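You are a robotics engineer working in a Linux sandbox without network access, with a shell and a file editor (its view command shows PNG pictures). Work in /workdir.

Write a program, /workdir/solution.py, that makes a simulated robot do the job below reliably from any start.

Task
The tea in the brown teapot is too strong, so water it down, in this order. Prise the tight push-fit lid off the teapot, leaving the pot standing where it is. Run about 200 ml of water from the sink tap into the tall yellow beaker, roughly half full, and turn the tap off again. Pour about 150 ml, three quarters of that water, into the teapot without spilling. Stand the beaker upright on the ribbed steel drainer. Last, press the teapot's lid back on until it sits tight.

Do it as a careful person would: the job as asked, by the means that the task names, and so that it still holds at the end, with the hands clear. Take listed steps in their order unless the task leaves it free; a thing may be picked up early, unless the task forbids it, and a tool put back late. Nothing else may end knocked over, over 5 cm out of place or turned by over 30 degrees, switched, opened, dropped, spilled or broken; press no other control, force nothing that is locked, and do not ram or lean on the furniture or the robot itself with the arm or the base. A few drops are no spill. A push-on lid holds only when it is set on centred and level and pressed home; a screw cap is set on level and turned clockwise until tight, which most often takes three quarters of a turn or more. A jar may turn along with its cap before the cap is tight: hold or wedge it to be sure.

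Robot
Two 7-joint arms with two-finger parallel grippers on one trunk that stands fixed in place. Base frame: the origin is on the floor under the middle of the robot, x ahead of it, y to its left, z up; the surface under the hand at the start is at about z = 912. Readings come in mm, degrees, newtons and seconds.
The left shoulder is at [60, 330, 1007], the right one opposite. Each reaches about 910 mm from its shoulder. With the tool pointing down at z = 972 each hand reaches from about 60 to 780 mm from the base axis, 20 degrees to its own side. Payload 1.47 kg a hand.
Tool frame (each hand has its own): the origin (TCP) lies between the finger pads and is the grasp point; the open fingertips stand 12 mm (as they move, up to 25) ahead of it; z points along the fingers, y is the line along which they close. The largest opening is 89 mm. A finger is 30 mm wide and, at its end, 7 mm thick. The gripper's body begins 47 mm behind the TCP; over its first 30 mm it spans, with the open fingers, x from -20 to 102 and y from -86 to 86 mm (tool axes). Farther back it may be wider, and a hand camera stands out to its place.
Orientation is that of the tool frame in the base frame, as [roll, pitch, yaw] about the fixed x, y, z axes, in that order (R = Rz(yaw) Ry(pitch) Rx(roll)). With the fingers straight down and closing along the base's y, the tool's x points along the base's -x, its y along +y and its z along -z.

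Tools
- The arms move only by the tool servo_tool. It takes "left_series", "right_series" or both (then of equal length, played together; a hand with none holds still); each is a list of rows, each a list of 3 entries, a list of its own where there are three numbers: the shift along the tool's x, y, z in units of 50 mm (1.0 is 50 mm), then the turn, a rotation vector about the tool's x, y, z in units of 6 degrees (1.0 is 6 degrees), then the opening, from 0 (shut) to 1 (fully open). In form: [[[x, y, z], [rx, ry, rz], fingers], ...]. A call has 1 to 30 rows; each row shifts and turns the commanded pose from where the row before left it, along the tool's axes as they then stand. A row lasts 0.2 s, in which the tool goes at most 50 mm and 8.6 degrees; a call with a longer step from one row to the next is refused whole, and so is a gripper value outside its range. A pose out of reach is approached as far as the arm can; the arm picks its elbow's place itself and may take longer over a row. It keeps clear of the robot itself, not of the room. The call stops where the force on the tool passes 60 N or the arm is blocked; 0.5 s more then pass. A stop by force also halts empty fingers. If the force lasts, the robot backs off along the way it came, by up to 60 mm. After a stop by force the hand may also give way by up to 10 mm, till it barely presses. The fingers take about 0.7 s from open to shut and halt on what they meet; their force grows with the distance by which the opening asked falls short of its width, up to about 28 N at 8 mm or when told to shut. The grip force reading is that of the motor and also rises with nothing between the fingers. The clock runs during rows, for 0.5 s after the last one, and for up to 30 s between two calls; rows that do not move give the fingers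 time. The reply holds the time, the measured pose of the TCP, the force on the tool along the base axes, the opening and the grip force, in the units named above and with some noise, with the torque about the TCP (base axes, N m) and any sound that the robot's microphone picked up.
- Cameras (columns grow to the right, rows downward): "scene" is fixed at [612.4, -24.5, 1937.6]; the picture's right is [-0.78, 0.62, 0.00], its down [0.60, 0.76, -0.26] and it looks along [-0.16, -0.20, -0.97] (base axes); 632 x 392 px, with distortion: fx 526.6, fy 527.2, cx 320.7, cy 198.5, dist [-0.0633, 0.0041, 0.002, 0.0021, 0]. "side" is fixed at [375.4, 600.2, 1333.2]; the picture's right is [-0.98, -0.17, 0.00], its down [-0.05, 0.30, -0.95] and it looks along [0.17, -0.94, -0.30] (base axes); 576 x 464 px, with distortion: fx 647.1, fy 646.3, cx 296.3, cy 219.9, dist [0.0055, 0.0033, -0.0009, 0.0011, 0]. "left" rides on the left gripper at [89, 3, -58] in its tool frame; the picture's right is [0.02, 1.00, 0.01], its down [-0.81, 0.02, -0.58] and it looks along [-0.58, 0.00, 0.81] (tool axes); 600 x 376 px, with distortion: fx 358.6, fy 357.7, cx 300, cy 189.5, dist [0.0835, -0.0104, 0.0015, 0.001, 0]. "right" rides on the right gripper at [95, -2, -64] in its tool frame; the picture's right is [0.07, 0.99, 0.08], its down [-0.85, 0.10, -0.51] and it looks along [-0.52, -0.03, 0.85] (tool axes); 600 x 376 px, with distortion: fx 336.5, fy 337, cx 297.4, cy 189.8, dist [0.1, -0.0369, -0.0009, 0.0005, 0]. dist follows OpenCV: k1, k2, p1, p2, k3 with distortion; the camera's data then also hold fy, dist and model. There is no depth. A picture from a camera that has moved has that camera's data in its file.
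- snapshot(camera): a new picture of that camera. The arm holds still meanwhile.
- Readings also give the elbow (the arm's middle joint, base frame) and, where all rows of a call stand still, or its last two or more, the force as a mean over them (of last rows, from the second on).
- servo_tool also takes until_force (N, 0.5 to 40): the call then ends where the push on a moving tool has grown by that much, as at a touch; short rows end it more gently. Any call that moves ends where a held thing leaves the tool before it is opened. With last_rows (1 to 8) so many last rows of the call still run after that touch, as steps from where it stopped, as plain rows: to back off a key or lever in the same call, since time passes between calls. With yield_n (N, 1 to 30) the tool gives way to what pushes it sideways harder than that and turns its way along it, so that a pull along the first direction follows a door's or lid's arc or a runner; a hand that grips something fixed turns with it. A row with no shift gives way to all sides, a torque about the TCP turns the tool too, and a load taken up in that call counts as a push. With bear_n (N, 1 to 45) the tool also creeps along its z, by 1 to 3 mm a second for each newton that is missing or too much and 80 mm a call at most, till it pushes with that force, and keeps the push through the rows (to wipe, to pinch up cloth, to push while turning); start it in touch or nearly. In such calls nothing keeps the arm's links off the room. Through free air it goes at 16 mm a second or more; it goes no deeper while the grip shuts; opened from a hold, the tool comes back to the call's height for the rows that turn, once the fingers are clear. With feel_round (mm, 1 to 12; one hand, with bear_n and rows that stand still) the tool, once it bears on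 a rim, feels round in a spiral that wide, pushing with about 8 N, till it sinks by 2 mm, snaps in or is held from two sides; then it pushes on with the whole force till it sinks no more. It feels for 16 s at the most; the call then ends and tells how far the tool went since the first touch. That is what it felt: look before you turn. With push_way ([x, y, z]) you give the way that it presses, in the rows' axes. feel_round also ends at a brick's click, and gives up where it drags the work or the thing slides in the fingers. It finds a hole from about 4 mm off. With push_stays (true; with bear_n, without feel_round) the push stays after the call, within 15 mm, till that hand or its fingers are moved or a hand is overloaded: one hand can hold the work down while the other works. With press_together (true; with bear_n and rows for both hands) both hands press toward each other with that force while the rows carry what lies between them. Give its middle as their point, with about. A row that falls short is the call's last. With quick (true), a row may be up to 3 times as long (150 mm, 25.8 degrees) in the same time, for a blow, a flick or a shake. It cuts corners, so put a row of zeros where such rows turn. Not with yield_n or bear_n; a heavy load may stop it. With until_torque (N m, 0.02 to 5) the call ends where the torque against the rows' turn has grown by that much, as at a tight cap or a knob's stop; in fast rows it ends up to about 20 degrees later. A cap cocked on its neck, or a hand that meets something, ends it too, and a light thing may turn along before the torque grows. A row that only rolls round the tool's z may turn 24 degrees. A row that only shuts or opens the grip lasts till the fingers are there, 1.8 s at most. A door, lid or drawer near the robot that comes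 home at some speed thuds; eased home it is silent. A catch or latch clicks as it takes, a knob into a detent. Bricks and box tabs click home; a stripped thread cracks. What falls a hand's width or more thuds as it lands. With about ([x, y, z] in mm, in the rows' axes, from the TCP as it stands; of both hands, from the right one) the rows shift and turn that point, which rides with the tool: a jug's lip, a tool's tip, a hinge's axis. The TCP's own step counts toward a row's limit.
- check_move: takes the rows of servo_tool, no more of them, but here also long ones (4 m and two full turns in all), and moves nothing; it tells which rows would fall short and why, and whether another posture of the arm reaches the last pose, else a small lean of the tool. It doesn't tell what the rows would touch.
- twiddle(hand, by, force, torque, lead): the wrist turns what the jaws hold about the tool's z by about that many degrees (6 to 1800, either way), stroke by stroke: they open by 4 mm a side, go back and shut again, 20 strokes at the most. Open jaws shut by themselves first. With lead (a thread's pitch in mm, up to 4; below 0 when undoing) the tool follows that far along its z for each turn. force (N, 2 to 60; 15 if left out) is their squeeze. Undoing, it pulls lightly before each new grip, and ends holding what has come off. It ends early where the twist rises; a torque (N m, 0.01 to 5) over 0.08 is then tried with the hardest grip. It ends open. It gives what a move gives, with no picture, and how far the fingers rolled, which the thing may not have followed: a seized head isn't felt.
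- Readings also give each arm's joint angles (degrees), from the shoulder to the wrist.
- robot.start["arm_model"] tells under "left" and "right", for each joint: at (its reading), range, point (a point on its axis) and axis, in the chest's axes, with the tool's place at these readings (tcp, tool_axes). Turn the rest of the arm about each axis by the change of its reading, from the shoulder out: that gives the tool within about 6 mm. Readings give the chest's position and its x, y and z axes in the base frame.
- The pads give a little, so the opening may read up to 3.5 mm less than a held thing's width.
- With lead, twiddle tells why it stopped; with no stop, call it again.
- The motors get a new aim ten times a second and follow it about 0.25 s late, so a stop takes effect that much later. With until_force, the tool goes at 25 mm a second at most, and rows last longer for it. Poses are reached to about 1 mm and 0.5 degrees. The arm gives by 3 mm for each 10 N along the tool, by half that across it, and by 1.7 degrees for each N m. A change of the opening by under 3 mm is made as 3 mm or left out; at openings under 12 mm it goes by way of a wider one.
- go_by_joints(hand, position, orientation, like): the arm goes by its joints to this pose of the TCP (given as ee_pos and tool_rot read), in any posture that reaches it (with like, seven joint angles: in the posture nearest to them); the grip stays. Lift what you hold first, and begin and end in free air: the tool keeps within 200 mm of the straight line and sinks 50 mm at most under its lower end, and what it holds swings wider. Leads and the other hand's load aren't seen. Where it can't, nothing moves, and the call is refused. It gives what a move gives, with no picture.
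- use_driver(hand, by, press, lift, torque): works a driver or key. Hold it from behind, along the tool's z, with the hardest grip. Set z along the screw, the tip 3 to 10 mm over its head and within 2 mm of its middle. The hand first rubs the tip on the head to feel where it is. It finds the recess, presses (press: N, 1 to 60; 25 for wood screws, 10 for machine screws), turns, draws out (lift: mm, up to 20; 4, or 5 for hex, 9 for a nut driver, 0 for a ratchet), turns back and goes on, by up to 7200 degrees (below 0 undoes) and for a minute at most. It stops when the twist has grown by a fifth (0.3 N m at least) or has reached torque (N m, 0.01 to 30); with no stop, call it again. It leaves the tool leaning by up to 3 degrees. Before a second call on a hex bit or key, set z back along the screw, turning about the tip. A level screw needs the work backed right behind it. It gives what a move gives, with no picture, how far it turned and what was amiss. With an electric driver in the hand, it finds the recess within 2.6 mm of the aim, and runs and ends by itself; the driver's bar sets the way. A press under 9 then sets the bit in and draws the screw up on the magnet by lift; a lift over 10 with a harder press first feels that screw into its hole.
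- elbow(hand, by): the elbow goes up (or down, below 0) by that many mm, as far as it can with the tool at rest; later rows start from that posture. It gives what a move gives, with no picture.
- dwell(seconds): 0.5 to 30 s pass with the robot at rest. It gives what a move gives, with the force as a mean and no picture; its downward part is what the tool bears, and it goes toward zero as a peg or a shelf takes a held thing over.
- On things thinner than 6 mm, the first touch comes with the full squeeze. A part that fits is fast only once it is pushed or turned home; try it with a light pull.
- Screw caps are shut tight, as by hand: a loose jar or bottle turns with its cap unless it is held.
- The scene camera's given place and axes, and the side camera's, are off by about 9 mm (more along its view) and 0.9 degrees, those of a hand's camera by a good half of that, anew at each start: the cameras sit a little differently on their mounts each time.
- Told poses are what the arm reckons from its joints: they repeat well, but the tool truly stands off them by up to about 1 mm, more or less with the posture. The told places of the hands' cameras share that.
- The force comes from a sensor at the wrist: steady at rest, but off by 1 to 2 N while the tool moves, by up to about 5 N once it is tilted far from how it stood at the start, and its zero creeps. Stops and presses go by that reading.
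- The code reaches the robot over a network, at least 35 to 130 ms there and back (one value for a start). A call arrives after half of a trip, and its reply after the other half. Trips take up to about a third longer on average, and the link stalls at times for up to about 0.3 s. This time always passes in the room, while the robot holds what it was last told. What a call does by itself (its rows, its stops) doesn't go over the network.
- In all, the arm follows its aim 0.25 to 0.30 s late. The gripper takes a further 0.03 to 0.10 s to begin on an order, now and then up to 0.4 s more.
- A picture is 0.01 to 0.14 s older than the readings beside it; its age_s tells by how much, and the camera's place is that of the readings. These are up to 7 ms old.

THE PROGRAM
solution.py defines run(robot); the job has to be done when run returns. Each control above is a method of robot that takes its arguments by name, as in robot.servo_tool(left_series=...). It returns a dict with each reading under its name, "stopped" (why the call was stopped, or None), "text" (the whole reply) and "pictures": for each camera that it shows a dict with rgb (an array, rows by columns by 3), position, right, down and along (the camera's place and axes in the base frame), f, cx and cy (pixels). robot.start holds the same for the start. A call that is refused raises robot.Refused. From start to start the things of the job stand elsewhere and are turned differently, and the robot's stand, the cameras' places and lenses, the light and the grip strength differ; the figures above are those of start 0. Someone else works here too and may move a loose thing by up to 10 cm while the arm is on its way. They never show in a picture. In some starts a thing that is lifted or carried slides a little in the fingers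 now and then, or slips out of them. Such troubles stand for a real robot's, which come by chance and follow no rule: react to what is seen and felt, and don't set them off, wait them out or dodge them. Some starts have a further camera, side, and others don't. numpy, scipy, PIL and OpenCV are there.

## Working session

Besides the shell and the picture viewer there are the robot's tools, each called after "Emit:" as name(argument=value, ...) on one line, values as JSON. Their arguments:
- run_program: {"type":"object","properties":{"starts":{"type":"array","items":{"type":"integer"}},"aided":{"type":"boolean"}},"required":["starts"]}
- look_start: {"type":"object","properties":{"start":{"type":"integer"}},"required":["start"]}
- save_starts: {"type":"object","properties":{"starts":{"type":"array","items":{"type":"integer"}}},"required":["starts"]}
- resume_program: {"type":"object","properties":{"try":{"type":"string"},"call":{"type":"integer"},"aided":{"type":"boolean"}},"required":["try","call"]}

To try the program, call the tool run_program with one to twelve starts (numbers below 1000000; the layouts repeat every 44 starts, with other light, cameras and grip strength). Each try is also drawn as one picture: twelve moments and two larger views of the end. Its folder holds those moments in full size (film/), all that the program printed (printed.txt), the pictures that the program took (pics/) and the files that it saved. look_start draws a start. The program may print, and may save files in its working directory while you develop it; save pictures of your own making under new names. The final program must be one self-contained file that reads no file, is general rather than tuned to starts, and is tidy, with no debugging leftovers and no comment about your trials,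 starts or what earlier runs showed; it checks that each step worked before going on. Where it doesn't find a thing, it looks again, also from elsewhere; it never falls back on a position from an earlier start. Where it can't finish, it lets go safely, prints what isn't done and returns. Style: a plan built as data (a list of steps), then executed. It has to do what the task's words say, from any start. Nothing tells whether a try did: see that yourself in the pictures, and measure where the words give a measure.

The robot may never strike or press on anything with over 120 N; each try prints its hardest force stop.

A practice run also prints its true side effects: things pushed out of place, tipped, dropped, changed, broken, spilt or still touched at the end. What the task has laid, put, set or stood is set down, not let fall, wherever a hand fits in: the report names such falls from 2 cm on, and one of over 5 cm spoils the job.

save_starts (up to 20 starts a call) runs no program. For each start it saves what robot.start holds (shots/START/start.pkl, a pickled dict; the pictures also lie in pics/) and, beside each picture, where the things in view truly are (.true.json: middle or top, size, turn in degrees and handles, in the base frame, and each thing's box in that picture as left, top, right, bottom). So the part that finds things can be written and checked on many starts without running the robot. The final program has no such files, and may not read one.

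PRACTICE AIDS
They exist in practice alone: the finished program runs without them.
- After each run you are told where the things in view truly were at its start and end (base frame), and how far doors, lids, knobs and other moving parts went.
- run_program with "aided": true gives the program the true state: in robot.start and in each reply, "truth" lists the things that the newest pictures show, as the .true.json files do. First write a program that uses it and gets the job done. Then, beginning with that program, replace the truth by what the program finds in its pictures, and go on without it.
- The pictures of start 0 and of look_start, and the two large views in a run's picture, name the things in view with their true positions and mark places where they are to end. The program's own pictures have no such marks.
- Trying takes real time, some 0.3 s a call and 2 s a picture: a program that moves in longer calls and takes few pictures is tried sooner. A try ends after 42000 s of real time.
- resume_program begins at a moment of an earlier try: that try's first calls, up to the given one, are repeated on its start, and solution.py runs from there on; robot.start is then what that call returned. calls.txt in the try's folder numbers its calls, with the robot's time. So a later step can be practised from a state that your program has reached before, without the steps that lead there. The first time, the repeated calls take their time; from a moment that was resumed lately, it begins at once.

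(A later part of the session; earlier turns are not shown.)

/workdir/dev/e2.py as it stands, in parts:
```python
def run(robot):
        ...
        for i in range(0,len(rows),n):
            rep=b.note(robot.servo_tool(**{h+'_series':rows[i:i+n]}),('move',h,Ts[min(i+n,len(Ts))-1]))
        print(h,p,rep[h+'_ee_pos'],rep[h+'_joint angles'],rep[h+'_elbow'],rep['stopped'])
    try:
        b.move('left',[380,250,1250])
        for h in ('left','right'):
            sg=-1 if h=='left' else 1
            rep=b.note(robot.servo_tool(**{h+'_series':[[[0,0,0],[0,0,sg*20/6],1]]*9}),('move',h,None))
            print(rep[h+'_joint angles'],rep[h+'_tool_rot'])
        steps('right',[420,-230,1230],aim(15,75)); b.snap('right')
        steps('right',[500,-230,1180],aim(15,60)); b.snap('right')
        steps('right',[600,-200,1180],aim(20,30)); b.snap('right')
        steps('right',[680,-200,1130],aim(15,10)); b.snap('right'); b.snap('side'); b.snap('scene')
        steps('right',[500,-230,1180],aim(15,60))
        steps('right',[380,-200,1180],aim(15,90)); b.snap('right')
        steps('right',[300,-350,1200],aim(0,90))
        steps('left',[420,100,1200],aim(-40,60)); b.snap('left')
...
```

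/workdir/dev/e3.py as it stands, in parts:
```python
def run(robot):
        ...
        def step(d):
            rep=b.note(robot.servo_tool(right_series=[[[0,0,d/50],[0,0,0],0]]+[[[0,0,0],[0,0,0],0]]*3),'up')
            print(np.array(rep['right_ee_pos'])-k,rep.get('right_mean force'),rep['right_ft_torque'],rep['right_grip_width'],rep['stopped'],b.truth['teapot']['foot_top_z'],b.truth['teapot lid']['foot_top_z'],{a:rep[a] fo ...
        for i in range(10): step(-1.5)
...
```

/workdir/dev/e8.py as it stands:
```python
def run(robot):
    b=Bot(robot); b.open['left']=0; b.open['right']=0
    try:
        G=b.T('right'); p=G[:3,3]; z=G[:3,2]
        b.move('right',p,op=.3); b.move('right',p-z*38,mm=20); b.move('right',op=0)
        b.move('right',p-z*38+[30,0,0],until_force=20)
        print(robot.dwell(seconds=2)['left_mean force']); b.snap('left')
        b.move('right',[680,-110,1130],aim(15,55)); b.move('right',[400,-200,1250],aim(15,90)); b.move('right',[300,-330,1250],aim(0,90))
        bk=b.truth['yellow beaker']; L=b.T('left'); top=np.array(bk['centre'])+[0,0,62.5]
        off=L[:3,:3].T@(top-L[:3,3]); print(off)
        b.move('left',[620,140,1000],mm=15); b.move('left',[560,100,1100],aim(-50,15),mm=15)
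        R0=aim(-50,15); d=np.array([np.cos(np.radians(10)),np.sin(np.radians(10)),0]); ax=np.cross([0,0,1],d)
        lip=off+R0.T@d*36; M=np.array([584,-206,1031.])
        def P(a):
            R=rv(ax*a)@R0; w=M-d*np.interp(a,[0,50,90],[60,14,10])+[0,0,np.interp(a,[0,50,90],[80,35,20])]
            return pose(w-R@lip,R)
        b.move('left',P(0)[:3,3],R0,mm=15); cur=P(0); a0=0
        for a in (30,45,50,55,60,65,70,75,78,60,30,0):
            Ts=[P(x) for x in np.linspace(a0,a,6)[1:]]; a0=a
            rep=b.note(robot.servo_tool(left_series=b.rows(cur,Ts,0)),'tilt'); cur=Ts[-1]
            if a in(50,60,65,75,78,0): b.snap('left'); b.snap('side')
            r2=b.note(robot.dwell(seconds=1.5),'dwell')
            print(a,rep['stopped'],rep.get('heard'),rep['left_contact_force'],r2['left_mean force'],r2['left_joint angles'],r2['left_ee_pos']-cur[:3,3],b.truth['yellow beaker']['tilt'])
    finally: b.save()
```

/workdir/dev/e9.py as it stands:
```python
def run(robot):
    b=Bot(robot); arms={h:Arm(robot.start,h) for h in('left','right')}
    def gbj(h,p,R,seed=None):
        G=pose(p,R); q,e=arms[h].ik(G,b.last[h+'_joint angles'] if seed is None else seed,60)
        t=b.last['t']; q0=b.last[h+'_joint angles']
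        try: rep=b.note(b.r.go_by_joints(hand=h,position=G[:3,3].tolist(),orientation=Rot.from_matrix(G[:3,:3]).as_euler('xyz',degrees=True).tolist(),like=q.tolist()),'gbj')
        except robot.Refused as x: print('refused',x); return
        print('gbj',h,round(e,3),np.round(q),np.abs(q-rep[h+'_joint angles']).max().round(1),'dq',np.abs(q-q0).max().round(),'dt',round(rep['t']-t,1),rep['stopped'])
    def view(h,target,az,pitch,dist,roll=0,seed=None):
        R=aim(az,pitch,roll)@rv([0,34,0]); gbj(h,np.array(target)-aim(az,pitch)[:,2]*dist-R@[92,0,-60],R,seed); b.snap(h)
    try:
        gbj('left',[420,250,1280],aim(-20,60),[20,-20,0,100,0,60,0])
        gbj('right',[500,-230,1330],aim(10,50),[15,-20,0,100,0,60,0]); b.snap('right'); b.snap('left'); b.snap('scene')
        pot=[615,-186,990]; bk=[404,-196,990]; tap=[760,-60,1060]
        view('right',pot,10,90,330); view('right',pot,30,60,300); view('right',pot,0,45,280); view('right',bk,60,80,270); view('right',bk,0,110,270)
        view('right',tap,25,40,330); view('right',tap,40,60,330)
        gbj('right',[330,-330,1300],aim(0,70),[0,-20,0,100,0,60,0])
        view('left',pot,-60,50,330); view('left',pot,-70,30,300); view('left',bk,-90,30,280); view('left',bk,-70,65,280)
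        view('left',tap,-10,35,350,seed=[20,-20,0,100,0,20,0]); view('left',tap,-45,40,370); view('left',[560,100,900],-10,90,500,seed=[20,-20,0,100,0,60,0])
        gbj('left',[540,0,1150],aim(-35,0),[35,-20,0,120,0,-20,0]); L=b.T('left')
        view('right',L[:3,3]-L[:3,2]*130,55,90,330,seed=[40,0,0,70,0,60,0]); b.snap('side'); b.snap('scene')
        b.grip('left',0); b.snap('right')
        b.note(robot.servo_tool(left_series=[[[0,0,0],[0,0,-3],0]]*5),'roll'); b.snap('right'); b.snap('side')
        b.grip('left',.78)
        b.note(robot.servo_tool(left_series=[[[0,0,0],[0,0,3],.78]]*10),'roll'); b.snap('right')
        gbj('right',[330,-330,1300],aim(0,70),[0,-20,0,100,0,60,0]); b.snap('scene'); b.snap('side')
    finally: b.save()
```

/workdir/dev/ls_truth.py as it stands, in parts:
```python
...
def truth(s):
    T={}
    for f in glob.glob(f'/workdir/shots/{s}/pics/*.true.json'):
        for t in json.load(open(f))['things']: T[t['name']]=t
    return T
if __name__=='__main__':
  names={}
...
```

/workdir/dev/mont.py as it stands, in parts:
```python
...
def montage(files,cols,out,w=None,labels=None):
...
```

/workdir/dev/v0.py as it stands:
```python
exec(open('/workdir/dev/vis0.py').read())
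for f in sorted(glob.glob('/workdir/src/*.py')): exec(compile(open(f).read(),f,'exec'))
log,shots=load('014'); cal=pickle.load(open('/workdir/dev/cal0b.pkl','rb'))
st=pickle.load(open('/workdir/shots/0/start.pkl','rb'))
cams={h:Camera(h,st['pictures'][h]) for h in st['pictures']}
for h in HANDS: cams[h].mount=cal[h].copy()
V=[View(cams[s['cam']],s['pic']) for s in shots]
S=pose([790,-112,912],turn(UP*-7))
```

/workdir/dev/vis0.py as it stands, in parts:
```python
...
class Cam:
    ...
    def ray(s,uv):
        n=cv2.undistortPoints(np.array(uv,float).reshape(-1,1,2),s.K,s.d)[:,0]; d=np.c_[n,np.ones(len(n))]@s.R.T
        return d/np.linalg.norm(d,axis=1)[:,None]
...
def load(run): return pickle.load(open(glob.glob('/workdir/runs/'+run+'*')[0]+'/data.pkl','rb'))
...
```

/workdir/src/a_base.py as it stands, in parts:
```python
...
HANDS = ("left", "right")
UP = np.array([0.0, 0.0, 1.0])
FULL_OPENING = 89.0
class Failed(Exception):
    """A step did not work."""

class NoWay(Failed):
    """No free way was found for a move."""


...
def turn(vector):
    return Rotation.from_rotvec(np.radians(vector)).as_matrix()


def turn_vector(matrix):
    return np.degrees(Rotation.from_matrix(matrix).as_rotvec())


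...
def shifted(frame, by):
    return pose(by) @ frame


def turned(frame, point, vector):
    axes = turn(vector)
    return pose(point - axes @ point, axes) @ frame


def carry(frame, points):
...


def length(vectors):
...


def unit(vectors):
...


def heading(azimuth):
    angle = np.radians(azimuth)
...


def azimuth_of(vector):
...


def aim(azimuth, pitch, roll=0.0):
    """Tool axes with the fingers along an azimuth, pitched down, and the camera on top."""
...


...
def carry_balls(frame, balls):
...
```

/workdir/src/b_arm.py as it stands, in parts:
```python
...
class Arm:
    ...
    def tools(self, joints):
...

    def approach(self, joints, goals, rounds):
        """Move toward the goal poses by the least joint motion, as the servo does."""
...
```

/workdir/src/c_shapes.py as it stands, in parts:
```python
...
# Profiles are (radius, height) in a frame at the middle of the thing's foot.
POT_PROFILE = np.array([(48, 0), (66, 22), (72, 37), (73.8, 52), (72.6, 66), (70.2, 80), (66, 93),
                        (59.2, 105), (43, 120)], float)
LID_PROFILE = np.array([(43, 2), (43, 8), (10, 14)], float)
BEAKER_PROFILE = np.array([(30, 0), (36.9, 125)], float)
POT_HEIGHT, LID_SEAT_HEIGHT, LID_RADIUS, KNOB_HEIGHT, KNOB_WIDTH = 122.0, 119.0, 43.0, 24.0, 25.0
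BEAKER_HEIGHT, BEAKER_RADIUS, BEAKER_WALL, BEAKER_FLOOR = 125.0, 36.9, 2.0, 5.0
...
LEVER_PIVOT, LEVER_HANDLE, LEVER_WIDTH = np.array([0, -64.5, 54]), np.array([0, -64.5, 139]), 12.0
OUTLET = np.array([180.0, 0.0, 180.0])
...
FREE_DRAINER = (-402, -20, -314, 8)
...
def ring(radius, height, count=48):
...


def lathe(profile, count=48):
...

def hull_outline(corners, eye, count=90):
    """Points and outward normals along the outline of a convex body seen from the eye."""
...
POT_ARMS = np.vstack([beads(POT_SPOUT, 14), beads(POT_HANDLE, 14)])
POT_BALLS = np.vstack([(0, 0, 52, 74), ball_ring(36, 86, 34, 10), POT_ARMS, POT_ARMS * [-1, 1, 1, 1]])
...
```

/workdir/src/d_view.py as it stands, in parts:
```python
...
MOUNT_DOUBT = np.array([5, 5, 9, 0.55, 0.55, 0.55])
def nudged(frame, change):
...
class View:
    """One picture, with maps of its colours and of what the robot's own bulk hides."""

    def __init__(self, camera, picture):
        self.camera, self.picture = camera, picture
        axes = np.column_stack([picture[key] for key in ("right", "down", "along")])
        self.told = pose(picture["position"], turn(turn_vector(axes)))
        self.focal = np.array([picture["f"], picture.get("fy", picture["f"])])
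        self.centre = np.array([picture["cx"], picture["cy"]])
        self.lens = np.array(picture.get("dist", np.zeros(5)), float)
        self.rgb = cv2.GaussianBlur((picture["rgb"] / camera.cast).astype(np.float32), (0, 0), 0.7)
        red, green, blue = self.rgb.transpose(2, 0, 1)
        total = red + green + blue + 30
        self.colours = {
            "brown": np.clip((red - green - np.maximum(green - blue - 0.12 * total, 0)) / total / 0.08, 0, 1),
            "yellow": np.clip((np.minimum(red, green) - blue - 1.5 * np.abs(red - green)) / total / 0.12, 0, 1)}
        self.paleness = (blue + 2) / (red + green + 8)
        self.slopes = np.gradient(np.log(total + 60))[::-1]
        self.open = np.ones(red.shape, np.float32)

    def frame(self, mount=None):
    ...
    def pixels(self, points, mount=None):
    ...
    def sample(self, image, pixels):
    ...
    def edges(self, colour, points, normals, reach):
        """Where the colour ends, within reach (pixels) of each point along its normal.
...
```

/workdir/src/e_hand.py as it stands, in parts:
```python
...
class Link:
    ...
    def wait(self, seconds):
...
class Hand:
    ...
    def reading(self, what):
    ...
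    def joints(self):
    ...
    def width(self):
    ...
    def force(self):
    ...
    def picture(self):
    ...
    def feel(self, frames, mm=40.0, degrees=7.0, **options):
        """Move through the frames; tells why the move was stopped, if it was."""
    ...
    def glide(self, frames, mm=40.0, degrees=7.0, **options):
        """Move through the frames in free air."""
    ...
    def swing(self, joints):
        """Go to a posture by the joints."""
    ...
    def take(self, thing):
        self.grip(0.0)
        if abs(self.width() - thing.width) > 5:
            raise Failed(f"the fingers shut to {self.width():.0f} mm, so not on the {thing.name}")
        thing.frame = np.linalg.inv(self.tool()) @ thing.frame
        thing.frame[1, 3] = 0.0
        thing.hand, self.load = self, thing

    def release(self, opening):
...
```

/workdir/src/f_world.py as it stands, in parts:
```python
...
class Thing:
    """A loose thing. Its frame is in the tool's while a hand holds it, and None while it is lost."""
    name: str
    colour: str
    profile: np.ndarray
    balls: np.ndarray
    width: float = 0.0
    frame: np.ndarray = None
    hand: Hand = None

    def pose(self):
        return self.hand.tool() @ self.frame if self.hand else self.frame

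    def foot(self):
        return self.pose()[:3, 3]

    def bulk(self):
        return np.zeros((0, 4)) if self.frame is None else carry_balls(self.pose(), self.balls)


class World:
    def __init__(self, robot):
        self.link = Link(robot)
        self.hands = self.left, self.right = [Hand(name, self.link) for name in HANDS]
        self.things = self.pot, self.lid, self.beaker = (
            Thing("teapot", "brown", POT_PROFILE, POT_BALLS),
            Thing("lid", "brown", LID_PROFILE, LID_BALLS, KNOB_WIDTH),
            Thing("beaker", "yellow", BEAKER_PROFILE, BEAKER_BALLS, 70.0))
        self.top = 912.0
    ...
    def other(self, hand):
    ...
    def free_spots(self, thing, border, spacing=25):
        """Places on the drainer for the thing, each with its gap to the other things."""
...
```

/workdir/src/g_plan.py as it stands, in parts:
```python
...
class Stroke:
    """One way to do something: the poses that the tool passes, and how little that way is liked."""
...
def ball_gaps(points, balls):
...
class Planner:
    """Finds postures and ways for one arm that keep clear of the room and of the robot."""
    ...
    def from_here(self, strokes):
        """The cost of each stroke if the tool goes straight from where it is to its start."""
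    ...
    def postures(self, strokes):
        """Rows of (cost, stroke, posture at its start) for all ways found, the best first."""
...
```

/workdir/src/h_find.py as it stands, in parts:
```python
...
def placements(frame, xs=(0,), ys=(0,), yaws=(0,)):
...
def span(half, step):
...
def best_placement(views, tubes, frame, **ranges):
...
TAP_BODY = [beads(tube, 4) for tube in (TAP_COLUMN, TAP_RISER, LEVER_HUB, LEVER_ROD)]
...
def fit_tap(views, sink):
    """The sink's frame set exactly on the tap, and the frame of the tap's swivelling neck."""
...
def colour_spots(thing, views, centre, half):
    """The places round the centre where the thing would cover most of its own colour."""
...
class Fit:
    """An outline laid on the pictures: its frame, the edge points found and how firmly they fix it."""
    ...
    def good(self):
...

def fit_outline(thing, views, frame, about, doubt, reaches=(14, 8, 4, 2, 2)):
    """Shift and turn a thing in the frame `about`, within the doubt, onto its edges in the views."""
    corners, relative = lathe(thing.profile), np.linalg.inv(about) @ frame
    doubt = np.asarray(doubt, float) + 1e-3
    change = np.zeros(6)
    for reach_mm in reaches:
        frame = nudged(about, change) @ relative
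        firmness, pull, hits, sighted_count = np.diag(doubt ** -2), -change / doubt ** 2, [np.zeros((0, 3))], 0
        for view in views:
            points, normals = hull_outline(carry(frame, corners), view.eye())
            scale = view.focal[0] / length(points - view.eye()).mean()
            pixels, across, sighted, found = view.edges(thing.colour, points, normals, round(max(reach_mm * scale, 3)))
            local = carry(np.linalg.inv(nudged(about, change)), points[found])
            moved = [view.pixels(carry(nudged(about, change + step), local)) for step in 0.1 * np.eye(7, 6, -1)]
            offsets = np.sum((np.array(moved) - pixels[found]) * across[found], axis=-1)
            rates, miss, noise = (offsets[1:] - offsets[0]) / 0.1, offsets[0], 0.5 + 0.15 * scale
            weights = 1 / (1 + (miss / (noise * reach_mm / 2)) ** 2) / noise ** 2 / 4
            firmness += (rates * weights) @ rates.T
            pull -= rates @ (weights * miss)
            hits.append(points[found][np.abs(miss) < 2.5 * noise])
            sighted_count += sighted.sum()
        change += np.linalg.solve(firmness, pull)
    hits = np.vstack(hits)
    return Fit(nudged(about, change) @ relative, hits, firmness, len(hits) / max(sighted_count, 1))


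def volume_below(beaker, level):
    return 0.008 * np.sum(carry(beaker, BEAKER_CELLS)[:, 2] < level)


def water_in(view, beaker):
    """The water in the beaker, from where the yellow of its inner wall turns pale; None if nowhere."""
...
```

View /tmp/a.png

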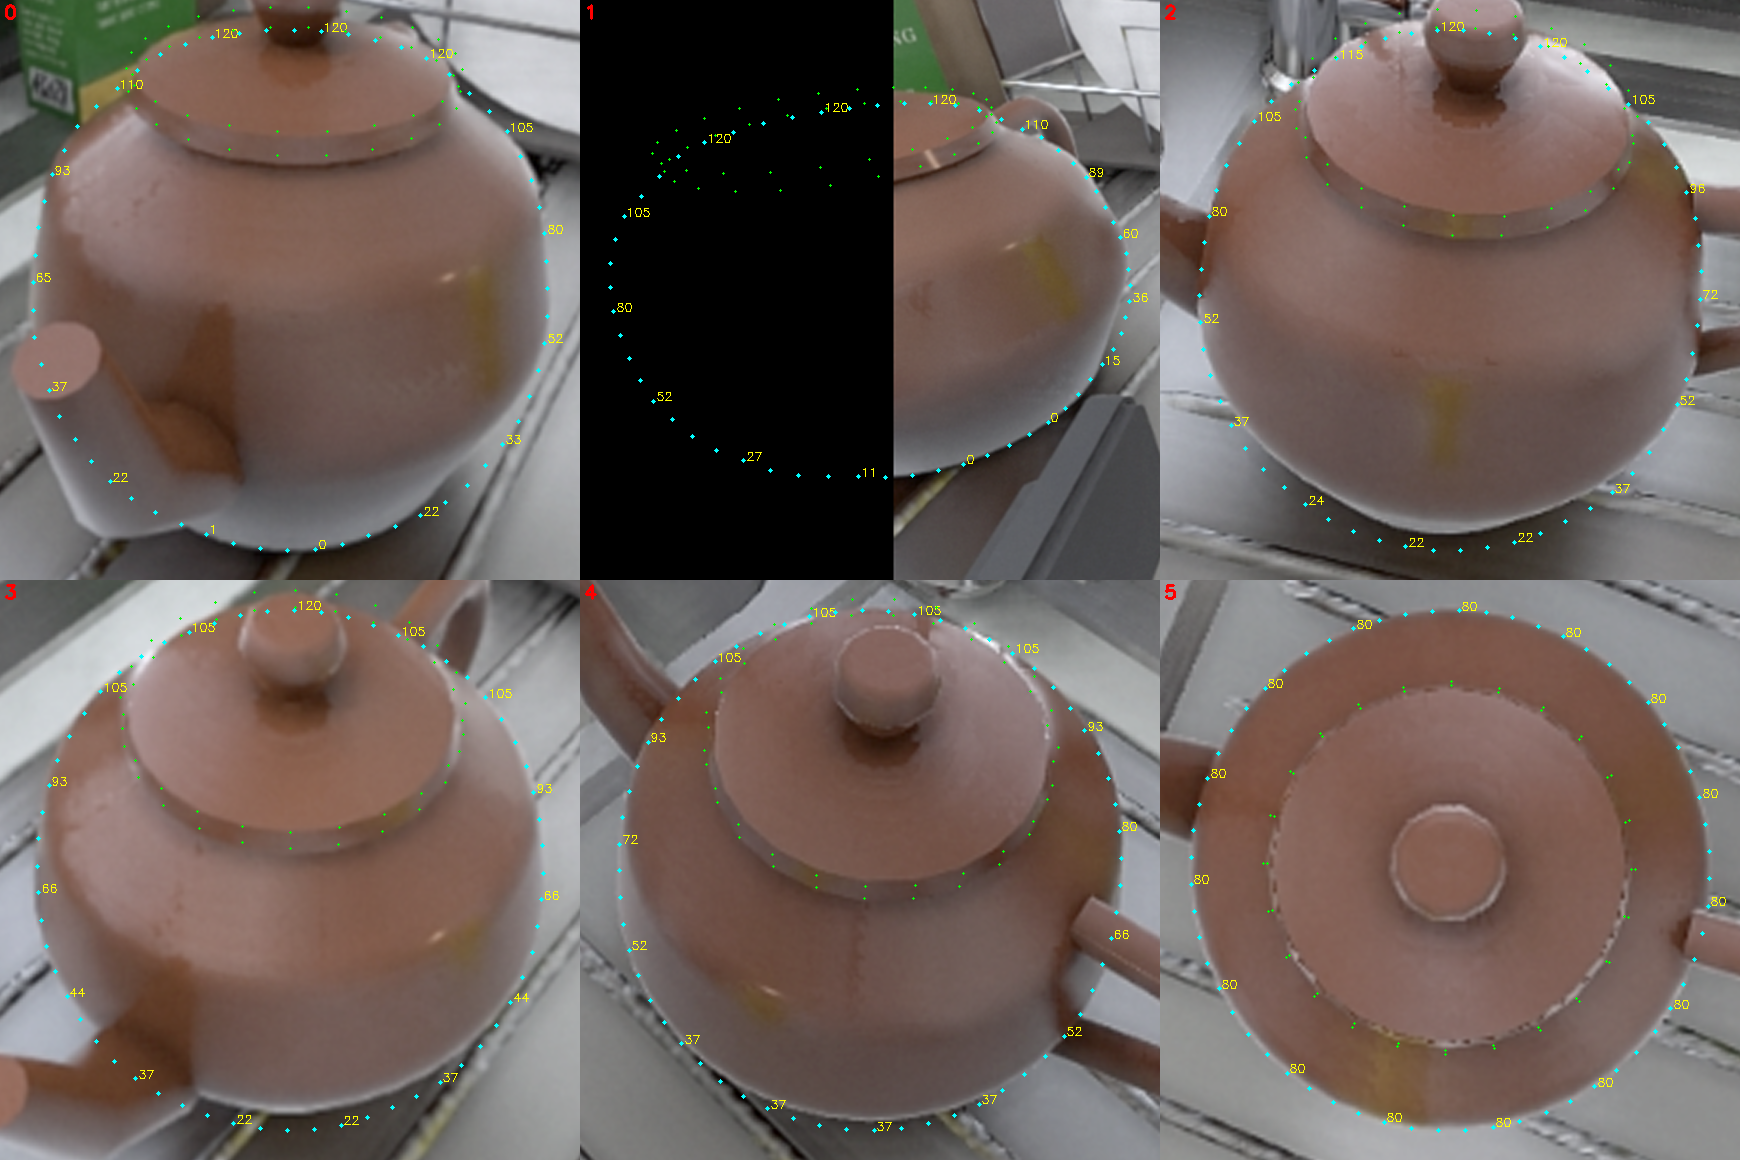

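```bash
cd /workdir && cat > /tmp/t8.py <<'EOF'
exec(open('/workdir/dev/v0.py').read())
l2,s2=load('005'); l3,s3=load('004')
V=[View(cams[s['cam']],s['pic']) for i,s in enumerate(shots+s2+s3[:3]) if s['cam'] in HANDS and i not in (17,20,21,23)]+[View(cams[h],st['pictures'][h]) for h in HANDS]
x=np.r_[cal['left'],cal['right'],615,-186,404,-196,912,48,0,74.5,43,70,90,43,120,30,0,36.9,125]
W=np.r_[[.3]*12,[3]*5,3,3,1,.3,.3,.3,1,3,.3,9,.3,9]
def prof(x,n): return x[17:25].reshape(-1,2) if n=='pot' else x[25:].reshape(-1,2)
def org(x,n): return np.r_[x[12:14] if n=='pot' else x[14:16],x[16]]
def model(x,n,P):
    p=prof(x,n); k=np.arange(len(p)); return np.c_[P[:,:2]*np.interp(P[:,2],k,p[:,0])[:,None],np.interp(P[:,2],k,p[:,1])]+org(x,n)
x0=x.copy()
for reach in (6,4,3,3,3,3):
    E=[]
    for h,m in zip(HANDS,(x[:6],x[6:12])): cams[h].mount=m
    for v in V:
        for n,c in (('pot','brown'),('beaker','yellow')):
            o=org(x,n);p=prof(x,n); P,N=hull_outline(lathe(p),v.eye()-o); px,ac,sg,ok=v.edges(c,P+o,N,reach)
            ok&=N[:,2]>-.3
            if n=='pot': ok&=P[:,2]<112
            if ok.sum()>5: E.append((v,n,np.c_[unit(P[ok,:2]),np.interp(P[ok,2],p[:,1],np.arange(len(p)))],px[ok],ac[ok],N[ok,2]))
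    def res(x): return np.concatenate([((v.pixels(model(x,n,P),x[:6] if v.camera.name=='left' else x[6:12])-px)*ac).sum(1) for v,n,P,px,ac,_ in E]+[(x-x0)*W])
    x=least_squares(res,x,loss='cauchy',f_scale=reach/5).x; r=res(x); print(len(r),np.median(np.abs(r)))
print(x[:12],x[12:17],x[17:25],x[25:],sep='\n')
for nn in ('pot','beaker'):
  R=np.concatenate([np.c_[((v.pixels(model(x,n,P))-px)*ac).sum(1),nz] for v,n,P,px,ac,nz in E if n==nn])
  print([(round(a,1),int(m.sum()),round(float(np.median(R[m,0])),2),round(float(np.median(np.abs(R[m,0]))),2)) for a in np.arange(-.3,.9,.2).tolist() for m in [(R[:,1]>a)&(R[:,1]<a+.2)] if m.sum()])
cal['left'],cal['right']=x[:6],x[6:12]; pickle.dump(cal,open('dev/cal0b.pkl','wb'))
EOF
python /tmp/t8.py
```

```text
1911 0.41797253247935434
1848 0.3465944719600289
1754 0.3261450370887304
1733 0.31432533028927373
1723 0.3149387688720766
1714 0.3179951778912977
[-2.8  -1.8  -4.43  0.21  0.35  0.08  3.    2.73 12.9  -0.33  0.14 -0.14]
[ 615.75 -185.93  404.54 -195.81  911.53]
[ 48.     0.    73.83  58.18  66.38  92.92  49.94 120.  ]
[ 30.11   0.01  36.92 124.98]
[(-0.3, 126, -0.08, 0.57), (-0.1, 87, 0.02, 0.52), (0.1, 312, 0.02, 0.35), (0.3, 134, 0.07, 0.29), (0.5, 86, -0.2, 0.47)]
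[(-0.3, 24, 0.29, 0.36), (-0.1, 507, -0.1, 0.25), (0.1, 140, 0.07, 0.23), (0.3, 144, 0.19, 0.28), (0.5, 77, -0.08, 0.3), (0.7, 26, 0.07, 0.35)]
```

```bash
cd /workdir && python - <<'EOF'
s=open('src/h_find.py').read()
s=s.replace('''            scale = view.focal[0]''','''            crisp = thing.crisp(carry(np.linalg.inv(frame), points), normals)
            points, normals = points[crisp], normals[crisp]
            scale = view.focal[0]''')
open('src/h_find.py','w').write(s)
s=open('src/f_world.py').read()
s=s.replace('''    def bulk(self):
        return np.zeros''','''    def crisp(self, points, normals):
        """Which outline points show well: not the pot's glossy underside, nor what its lid may cover."""
        return (self.name != "teapot") | (normals[:, 2] > -0.3) & (points[:, 2] < 112)

    def bulk(self):
        return np.zeros''')
open('src/f_world.py','w').write(s)
EOF
cat > /tmp/t9.py <<'EOF'
exec(open('/workdir/dev/v0.py').read())
l2,s2=load('005'); l3,s3=load('004')
V=[View(cams[s['cam']],s['pic']) for i,s in enumerate(shots+s2+s3[:3]) if s['cam'] in HANDS and i not in (17,20,21,23)]+[View(cams[h],st['pictures'][h]) for h in HANDS]
p=np.array([615.5,-186,911.7])
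for i,v in enumerate(V):
  out=[]
  for pr in ([(48,0),(74.5,44),(67,92),(45,120)],[(48,0),(73.8,44),(73.6,56),(66.6,93),(46,120)],[(48,0),(74.5,48),(67.5,90),(47,120)]):
    th=Thing("teapot", "brown", np.array(pr,float), POT_BALLS); s=pose(p+[3,3,0])
    f=fit_outline(th,[v],s,s,[20,20,20,0,0,0]); d=f.frame[:3,3]-p; ray=unit(p+70*UP-v.eye())
    if f.good(): out.append(f'{d@ray:6.1f} {length(d-ray*(d@ray)):4.1f} {len(f.points)} {f.share:.2f}')
  if out: print(i,v.camera.name[0],round(np.degrees(np.arcsin(-ray[2]))),round(length(p+70*UP-v.eye())),' | '.join(out))
EOF
python /tmp/t9.py
```

```text
0 r 41 587    7.1  2.4 28 0.68 |    9.1  2.7 26 0.65 |    3.7  2.4 25 0.66
2 r 90 331    1.5  0.2 78 0.87 |    0.7  0.2 78 0.87 |    1.8  0.2 78 0.87
3 r 60 300    2.6  2.7 46 0.60 |    2.1  2.2 43 0.57 |    0.6  2.6 51 0.72
4 r 46 279    2.3  3.7 29 0.66 |    1.3  2.8 28 0.62 |    0.9  3.8 27 0.64
9 l 51 337    3.8  2.3 32 0.63 |    2.6  1.4 36 0.71 |    2.9  2.7 39 0.81
10 l 31 305   -6.9  2.7 21 0.60 |   -4.4  0.7 21 0.64
13 l 51 357    6.2  2.6 21 0.70
14 l 44 459   10.0  3.3 32 0.74 |    5.7  1.4 30 0.71 |    6.2  2.2 29 0.74
15 l 55 510    8.9  1.8 41 0.89 |    7.3  1.2 43 0.93 |    8.3  1.9 42 0.93
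17 r 75 300    7.5  5.5 37 0.51 |    8.3  5.9 34 0.47
18 r 85 301    1.7  0.4 48 0.87 |    1.0  0.3 47 0.85 |    1.8  0.5 47 0.85
22 l 53 347    4.1  1.9 40 0.71 |    2.5  1.1 43 0.81 |    1.8  1.6 40 0.80
23 l 39 269    2.1  3.8 26 0.65 |    1.6  2.6 30 0.75 |    0.6  3.6 29 0.76
27 r 55 364    4.7  2.2 41 0.68 |    3.7  1.6 41 0.69 |    3.6  2.7 39 0.72
28 r 70 254    3.2  2.1 43 0.51 |    5.0  2.7 42 0.47 |    3.4  2.9 38 0.47
29 r 64 200    0.0  1.0 35 0.49
30 l 43 471    9.2  1.8 24 0.83 |    7.5  1.3 25 0.86 |    8.6  2.1 21 0.81
31 r 41 587    7.4  2.6 29 0.71 |    9.0  2.9 25 0.62 |    4.6  2.2 23 0.61
```

```bash
cd /workdir && cat >> dev/v0.py <<'EOF'
def zoom(v,P,marks,size=440):
    px=v.pixels(P); c=(px.min(0)+px.max(0))/2; k=.88*size/np.ptp(px,axis=0).max()
    M=np.array([[k,0,size/2-k*c[0]],[0,k,size/2-k*c[1]]]); im=cv2.warpAffine(((v.picture['rgb'][...,::-1]/255.)**.8*255).astype(np.uint8),M,(size,size),flags=cv2.INTER_CUBIC)
    for Q,col in zip(marks,[(255,255,0),(0,255,0),(0,0,255)]):
        if len(Q):
            for q in v.pixels(Q)@M[:,:2].T+M[:,2]: cv2.circle(im,(int(round(q[0])),int(round(q[1]))),1,col,-1)
    return im
EOF
cat > /tmp/t9.py <<'EOF'
exec(open('/workdir/dev/v0.py').read())
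l2,s2=load('005'); l3,s3=load('004')
V=[View(cams[s['cam']],s['pic']) for i,s in enumerate(shots+s2+s3[:3]) if s['cam'] in HANDS and i not in (17,20,21,23)]+[View(cams[h],st['pictures'][h]) for h in HANDS]
p=np.array([615.5,-186,911.7]); ims=[]
th=Thing("teapot", "brown", np.array([(48,0),(73.8,44),(73.6,56),(66.6,93),(46,120)],float), POT_BALLS); s=pose(p+[3,3,0])
for i in (17,28,29,18):
    v=V[i]; f=fit_outline(th,[v],s,s,[20,20,20,0,0,0]); P=hull_outline(lathe(th.profile)+p,v.eye())[0]
    ims.append(zoom(v,P,[P,f.points]))
l,s8=load('008'); 
for i in (0,2,5): ims.append(cv2.copyMakeBorder(s8[i]['pic']['rgb'][...,::-1],112,112,0,0,0))
ims.append(s8[4]['pic']['rgb'][:,120:512,::-1].copy())
montage(ims,4,'/tmp/a.png',440)
EOF
python /tmp/t9.py
```

```text
(no output)
```

View /tmp/a.png

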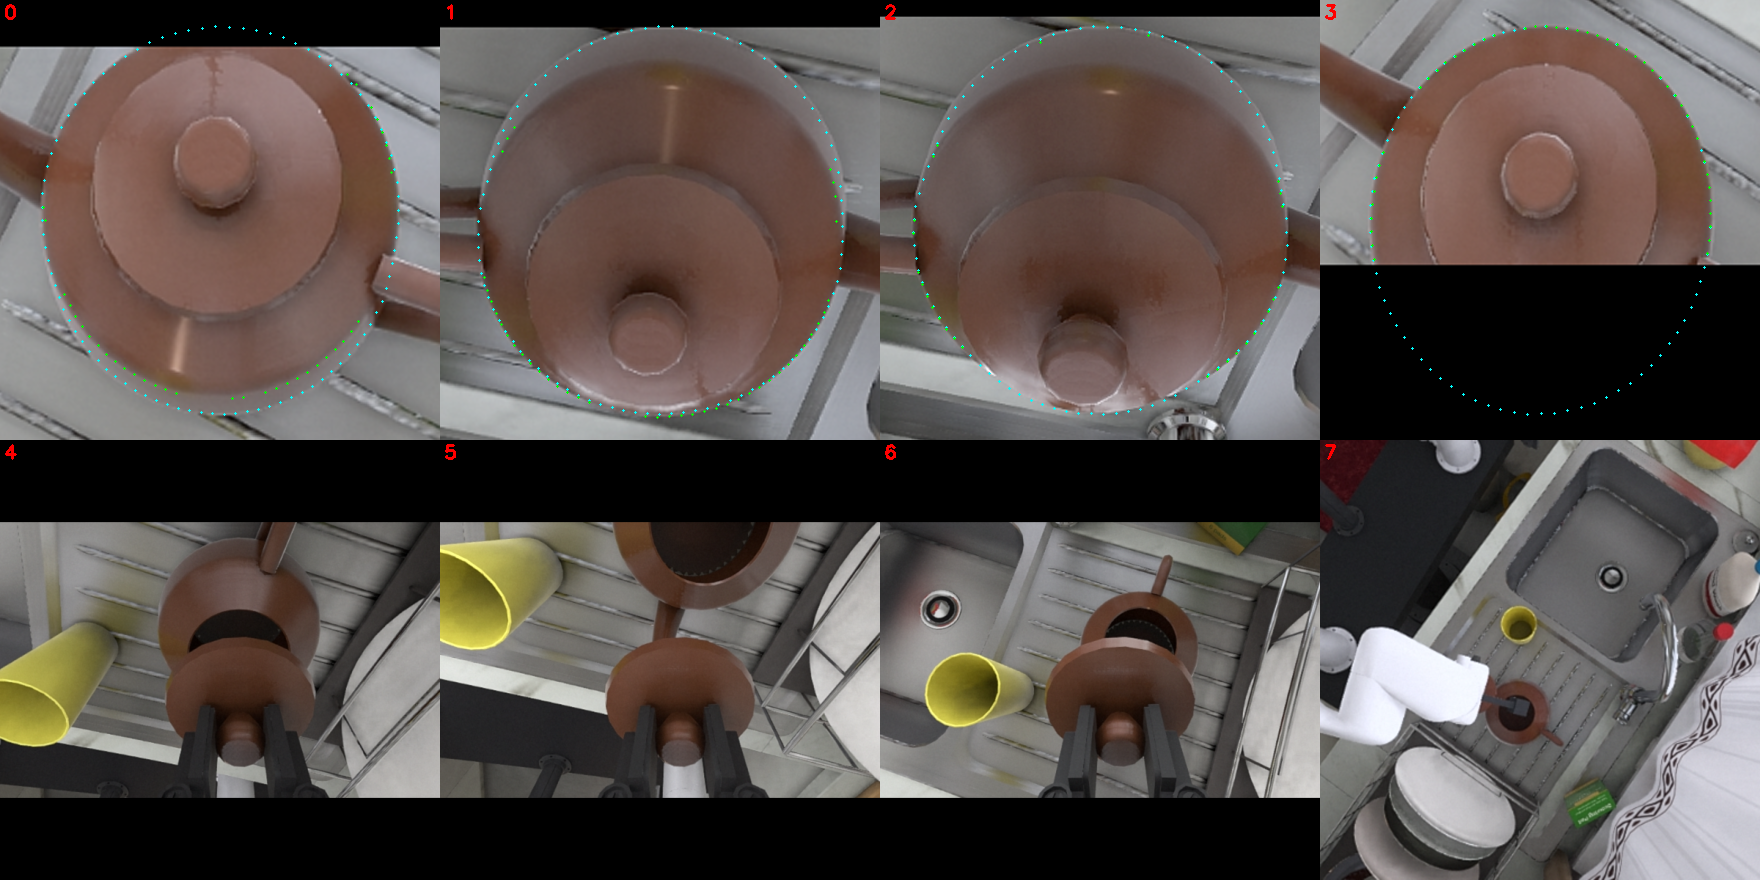

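```bash
cd /workdir && python - <<'EOF'
s=open('src/c_shapes.py').read()
a=s.index('POT_PROFILE ='); b=s.index('BEAKER_PROFILE =')
s=s[:a]+'''POT_PROFILE = np.array([(48, 0), (74, 44), (73.4, 56), (66.6, 93), (46, 120)], float)
LID_PROFILE = np.array([(43.3, 1), (42.3, 7), (10, 14)], float)
'''+s[b:]
s=s.replace('POT_HEIGHT, LID_SEAT_HEIGHT, LID_RADIUS, KNOB_HEIGHT, KNOB_WIDTH = 122.0, 119.0, 43.0, 24.0, 25.0','POT_HEIGHT, MOUTH_RADIUS = 120.0, 40.0\nLID_SEAT_HEIGHT, LID_HEIGHT, LID_RADIUS, KNOB_HEIGHT, KNOB_WIDTH = 119.0, 34.0, 43.0, 24.0, 25.0')
open('src/c_shapes.py','w').write(s)

s=open('src/d_view.py').read()
s=s.replace('''/ total / 0.12, 0, 1)}''','''/ total / 0.12, 0, 1),
            "dark": np.clip(3 * (0.85 - total / ndimage.maximum_filter(total, 11)), 0, 1)}''')
s=s.replace('''    def __init__(self, camera, picture):
        self.camera, self.picture = camera, picture
''','''    def __init__(self, camera, picture, robot_balls=np.zeros((0, 4))):
        self.camera, self.picture, self.robot_balls = camera, picture, robot_balls
''')
open('src/d_view.py','w').write(s)

s=open('src/f_world.py').read()
a=s.index('    def crisp('); b=s.index('    def bulk(self):\n        return np.zeros')
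s=s[:a]+'''    def outlines(self, frame, eye):
        """Rows of (colour within, points, outward normals) for the edges that show from the eye."""
        return [(self.colour, *hull_outline(carry(frame, lathe(self.profile)), eye))]

'''+s[b:]
s=s.replace('''class World:''','''class Teapot(Thing):
    covered = True

    def outlines(self, frame, eye):
        """Glaze seen at a slant mirrors the steel, so only its crisp edges count, and the open mouth."""
        (colour, points, normals), = super().outlines(frame, eye)
        heights = points[:, 2] - frame[2, 3]
        slanted = (heights < 90) & (unit(eye - points)[:, 2] > 0.82)
        crisp = (normals[:, 2] > -0.3) & (heights < 112) & ~slanted
        mouth = ("dark", carry(frame, ring(MOUTH_RADIUS, POT_HEIGHT, 60)), ring(1, 0, 60) @ frame[:3, :3].T)
        return [(colour, points[crisp], normals[crisp])] + ([] if self.covered else [mouth])


class World:''')
s=s.replace('Thing("teapot"','Teapot("teapot"')
open('src/f_world.py','w').write(s)

s=open('src/h_find.py').read()
a=s.index('def fit_outline'); b=s.index('def volume_below')
s=s[:a]+'''def fit_outline(thing, views, frame, about, doubt, reaches=(14, 8, 4, 2, 2)):
    """Shift and turn a thing in the frame `about`, within the doubt, onto its edges in the views."""
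    relative, doubt, change = np.linalg.inv(about) @ frame, np.array(doubt) + 1e-3, np.zeros(6)
    for within in reaches:
        nearby = [nudged(about, change + step) for step in 0.1 * np.eye(7, 6, -1)]
        frame = nearby[0] @ relative
        firmness, pull, hits, in_sight = np.diag(doubt ** -2), -change / doubt ** 2, [], 0
        for view in views:
            scale = view.focal[0] / length(carry(frame, thing.profile[-1, 1] * UP) - view.eye())
            noise = 0.5 + 0.15 * scale
            for colour, points, normals in thing.outlines(frame, view.eye()):
                pixels, across, sighted, found = view.edges(colour, points, normals, round(max(within * scale, 3)))
                local = carry(np.linalg.inv(nearby[0]), points[found])
                moved = view.pixels(np.array([carry(near, local) for near in nearby]))
                miss, *others = np.sum((moved - pixels[found]) * across[found], axis=-1)
                rates = (others - miss) / 0.1
                weights = 0.25 / (noise ** 2 + (2 * miss / within) ** 2)
                firmness += (rates * weights) @ rates.T
                pull -= rates @ (weights * miss)
                hits.append(points[found][np.abs(miss) < 2.5 * noise])
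                in_sight += sighted.sum()
        change += np.linalg.solve(firmness, pull)
    hits = np.vstack(hits)
    return Fit(nudged(about, change) @ relative, hits, firmness, len(hits) / max(in_sight, 1))


'''+s[b:]
open('src/h_find.py','w').write(s)
EOF
cat > src/i_eyes.py <<'EOF'


# ---------------------------------------------------------------- keeping track of things

@dataclass
class Sighting:
    """Where a camera saw a point of a standing thing. Sightings at one stand share a number."""
    thing: Thing
    view: View
    offset: np.ndarray
    seen_at: np.ndarray
    weight: np.ndarray
    stand: int = 0


class Eyes:
    """Keeps the things' places, the drainer's height and the cameras' mounts true to the pictures."""

    def __init__(self, world):
        self.world, self.sightings, self.stands = world, [], np.zeros((0, 2))
        self.told_top = world.top

    def view(self, hand, picture=None):
        return View(hand.camera, picture or hand.picture(), np.vstack([each.bulk() for each in self.world.hands]))

    def watch(self, hand, target, azimuths, elevations, distances, through=()):
        """Take a picture of the target from one of these sides, the earlier ones preferred."""
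        blockers = np.vstack([self.world.balls(through), self.world.other(hand).bulk()])
        squint = np.degrees(np.arcsin(-hand.lens[0, 2]))
        strokes = []
        for choice in itertools.product(*map(enumerate, (azimuths, elevations, distances))):
            ranks, (azimuth, elevation, distance) = zip(*choice)
            axes = aim(azimuth, elevation - squint)
            eye = target - distance * axes @ hand.lens[:3, 2]
            hidden = np.max(np.linspace(45, 0, 12) - ball_gaps(np.linspace(target, eye, 12), blockers), initial=0)
            strokes.append(Stroke([pose(eye - axes @ hand.lens[:3, 3], axes)],
                                  np.dot(ranks, [0.3, 0.8, 0.4]) + hidden / 8))
        reach(self.world, hand, strokes)
        return self.view(hand)

    def unhidden(self, view, thing, frame):
        """The view without what lies before the thing or would blend with it."""
        others = [other for other in self.world.things if other is not thing]
        balls = np.vstack([view.robot_balls, self.world.balls([thing.name])])
        nearer = length(balls[:, :3] - view.eye()) < length(carry(frame, thing.profile[-1, 1] * UP) - view.eye()) + 15
        return view.behind(np.vstack([balls[nearer]] + [other.bulk() for other in others if other.colour == thing.colour]))

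    def search(self, thing, views):
        """Look for a standing thing all over the drainer."""
        centre = carry(self.world.sink, [np.mean(FREE_DRAINER[:2]), np.mean(FREE_DRAINER[2:]), 0])
        clear = [self.unhidden(view, thing, pose(centre)) for view in views]
        for thing.frame in colour_spots(thing, clear, centre, (280, 250)):
            if any([self.sight(thing, view) for view in views]):
                return True
        thing.frame = None
        return False

    def sight(self, thing, view):
        """Look for a standing thing round where it was; tells whether the view shows it."""
        was = pose(thing.foot())
        guesses = [was, *colour_spots(thing, [self.unhidden(view, thing, was)], thing.foot(), (125, 125))]
        fit = max((fit_outline(thing, [self.unhidden(view, thing, guess)], guess, guess, [30, 30, 12, 0, 0, 0])
                   for guess in guesses), key=lambda fit: len(fit.points) * fit.share)
        if not fit.good():
            return False
        point = fit.points.mean(axis=0)
        axes, ray = view.frame()[:3, :3], point - view.eye()
        slanting = thing is self.world.pot and thing.covered and -unit(ray)[2] < 0.98
        doubt = (np.linalg.inv(fit.firmness[:3, :3]) + np.outer(ray, ray) * (0.015 if slanting else 0.007) ** 2
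                 + np.eye(3) * ((1.5 if slanting else 0.4) ** 2 + (0.001 * length(ray)) ** 2))
        weight = np.linalg.cholesky(np.linalg.inv(doubt)).T @ axes
        self.record(Sighting(thing, view, point - fit.frame[:3, 3], ray @ axes, weight), fit.frame[:2, 3])
        return True

    def record(self, sighting, place):
        """Add a sighting at the thing's last stand, or at a new one where it doesn't agree with that."""
        earlier = [old.stand for old in self.sightings if old.thing is sighting.thing]
        before = self.adjusted().cost if earlier else 0.0
        self.sightings.append(sighting)
        if earlier and not sighting.thing.handled:
            sighting.stand = earlier[-1]
            solution = self.adjusted()
            if solution.cost < before + 12:
                return self.adopt(solution.x, sighting)
        sighting.stand, self.stands = len(self.stands), np.vstack([self.stands, place])
        return self.adopt(self.adjusted().x, sighting)

    def adjusted(self):
        """The mounts, the drainer's height and the stands that agree best with all sightings."""
        told, offsets, seen_at, weights, stands, cameras = (np.array(column) for column in zip(*(
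            (each.view.told, each.offset, each.seen_at, each.weight, each.stand, HANDS.index(each.view.camera.name))
            for each in self.sightings)))

        def misses(values):
            mounts, top, places = values[:12].reshape(2, 6), values[12], values[13:].reshape(-1, 2)
            frames = told @ np.array([nudged(np.eye(4), mount) for mount in mounts])[cameras]
            points = np.column_stack([places[stands], np.full(len(stands), top)]) + offsets
            local = np.einsum("ni,nij->nj", points - frames[:, :3, 3], frames[:, :3, :3])
            return np.r_[np.einsum("nij,nj->ni", weights, local - seen_at).ravel(),
                         (mounts / MOUNT_DOUBT).ravel(), (top - self.told_top) / 12]

        start = np.r_[self.world.left.camera.mount, self.world.right.camera.mount, self.world.top, self.stands.ravel()]
        return least_squares(misses, start, loss="soft_l1", f_scale=3)

    def adopt(self, values, sighting):
        world, thing = self.world, sighting.thing
        world.left.camera.mount, world.right.camera.mount = values[:12].reshape(2, 6)
        world.top = world.sink[2, 3] = world.neck[2, 3] = values[12]
        self.stands = values[13:].reshape(-1, 2)
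        thing.frame, thing.handled = pose([*self.stands[sighting.stand], world.top]), False
        if thing is world.pot:
            thing.frame = self.pot_turned(thing.frame, [old.view for old in self.sightings if old.stand == sighting.stand])
            if thing.covered:
                world.lid.frame = pose(thing.foot() + LID_SEAT_HEIGHT * UP)

    @staticmethod
    def pot_turned(frame, views):
        frames = placements(frame, yaws=span(180, 2))
        points = POT_ARMS[:, :3] @ frames[:, :3, :3].transpose(0, 2, 1) + frame[:3, 3]
        votes = sum(view.sample(view.colours["brown"] - 0.5, view.pixels(points)).sum(axis=1) for view in views)
        return frames[ndimage.gaussian_filter1d(votes, 1.5, mode="wrap").argmax()]

    def unmoved(self, thing, view, within):
        """Whether the view shows the thing where it was thought to be."""
        was = thing.foot().copy()
        return self.sight(thing, view) and length(thing.foot() - was) < within

    def settle_load(self, hand, views):
        """Measure how the load lies in the fingers, in which it may have slid or swung; gives its shift."""
        thing, tool = hand.load, hand.tool()
        grip = tool @ pose([0, 0, KNOB_DEPTH if thing is self.world.lid else 0])
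        clear = [self.unhidden(view, thing, thing.pose()) for view in views]
        fit = fit_outline(thing, clear, thing.pose(), grip, [5, 0.7, 5, 0.7, 3, 0.7], (12, 8, 5, 3, 2, 2))
        if not fit.good():
            raise Failed(f"the {thing.name} can't be made out in the fingers")
        shift = length(carry(fit.frame, lathe(thing.profile)) - carry(thing.pose(), lathe(thing.profile))).max()
        thing.frame = np.linalg.inv(tool) @ fit.frame
        return shift
EOF
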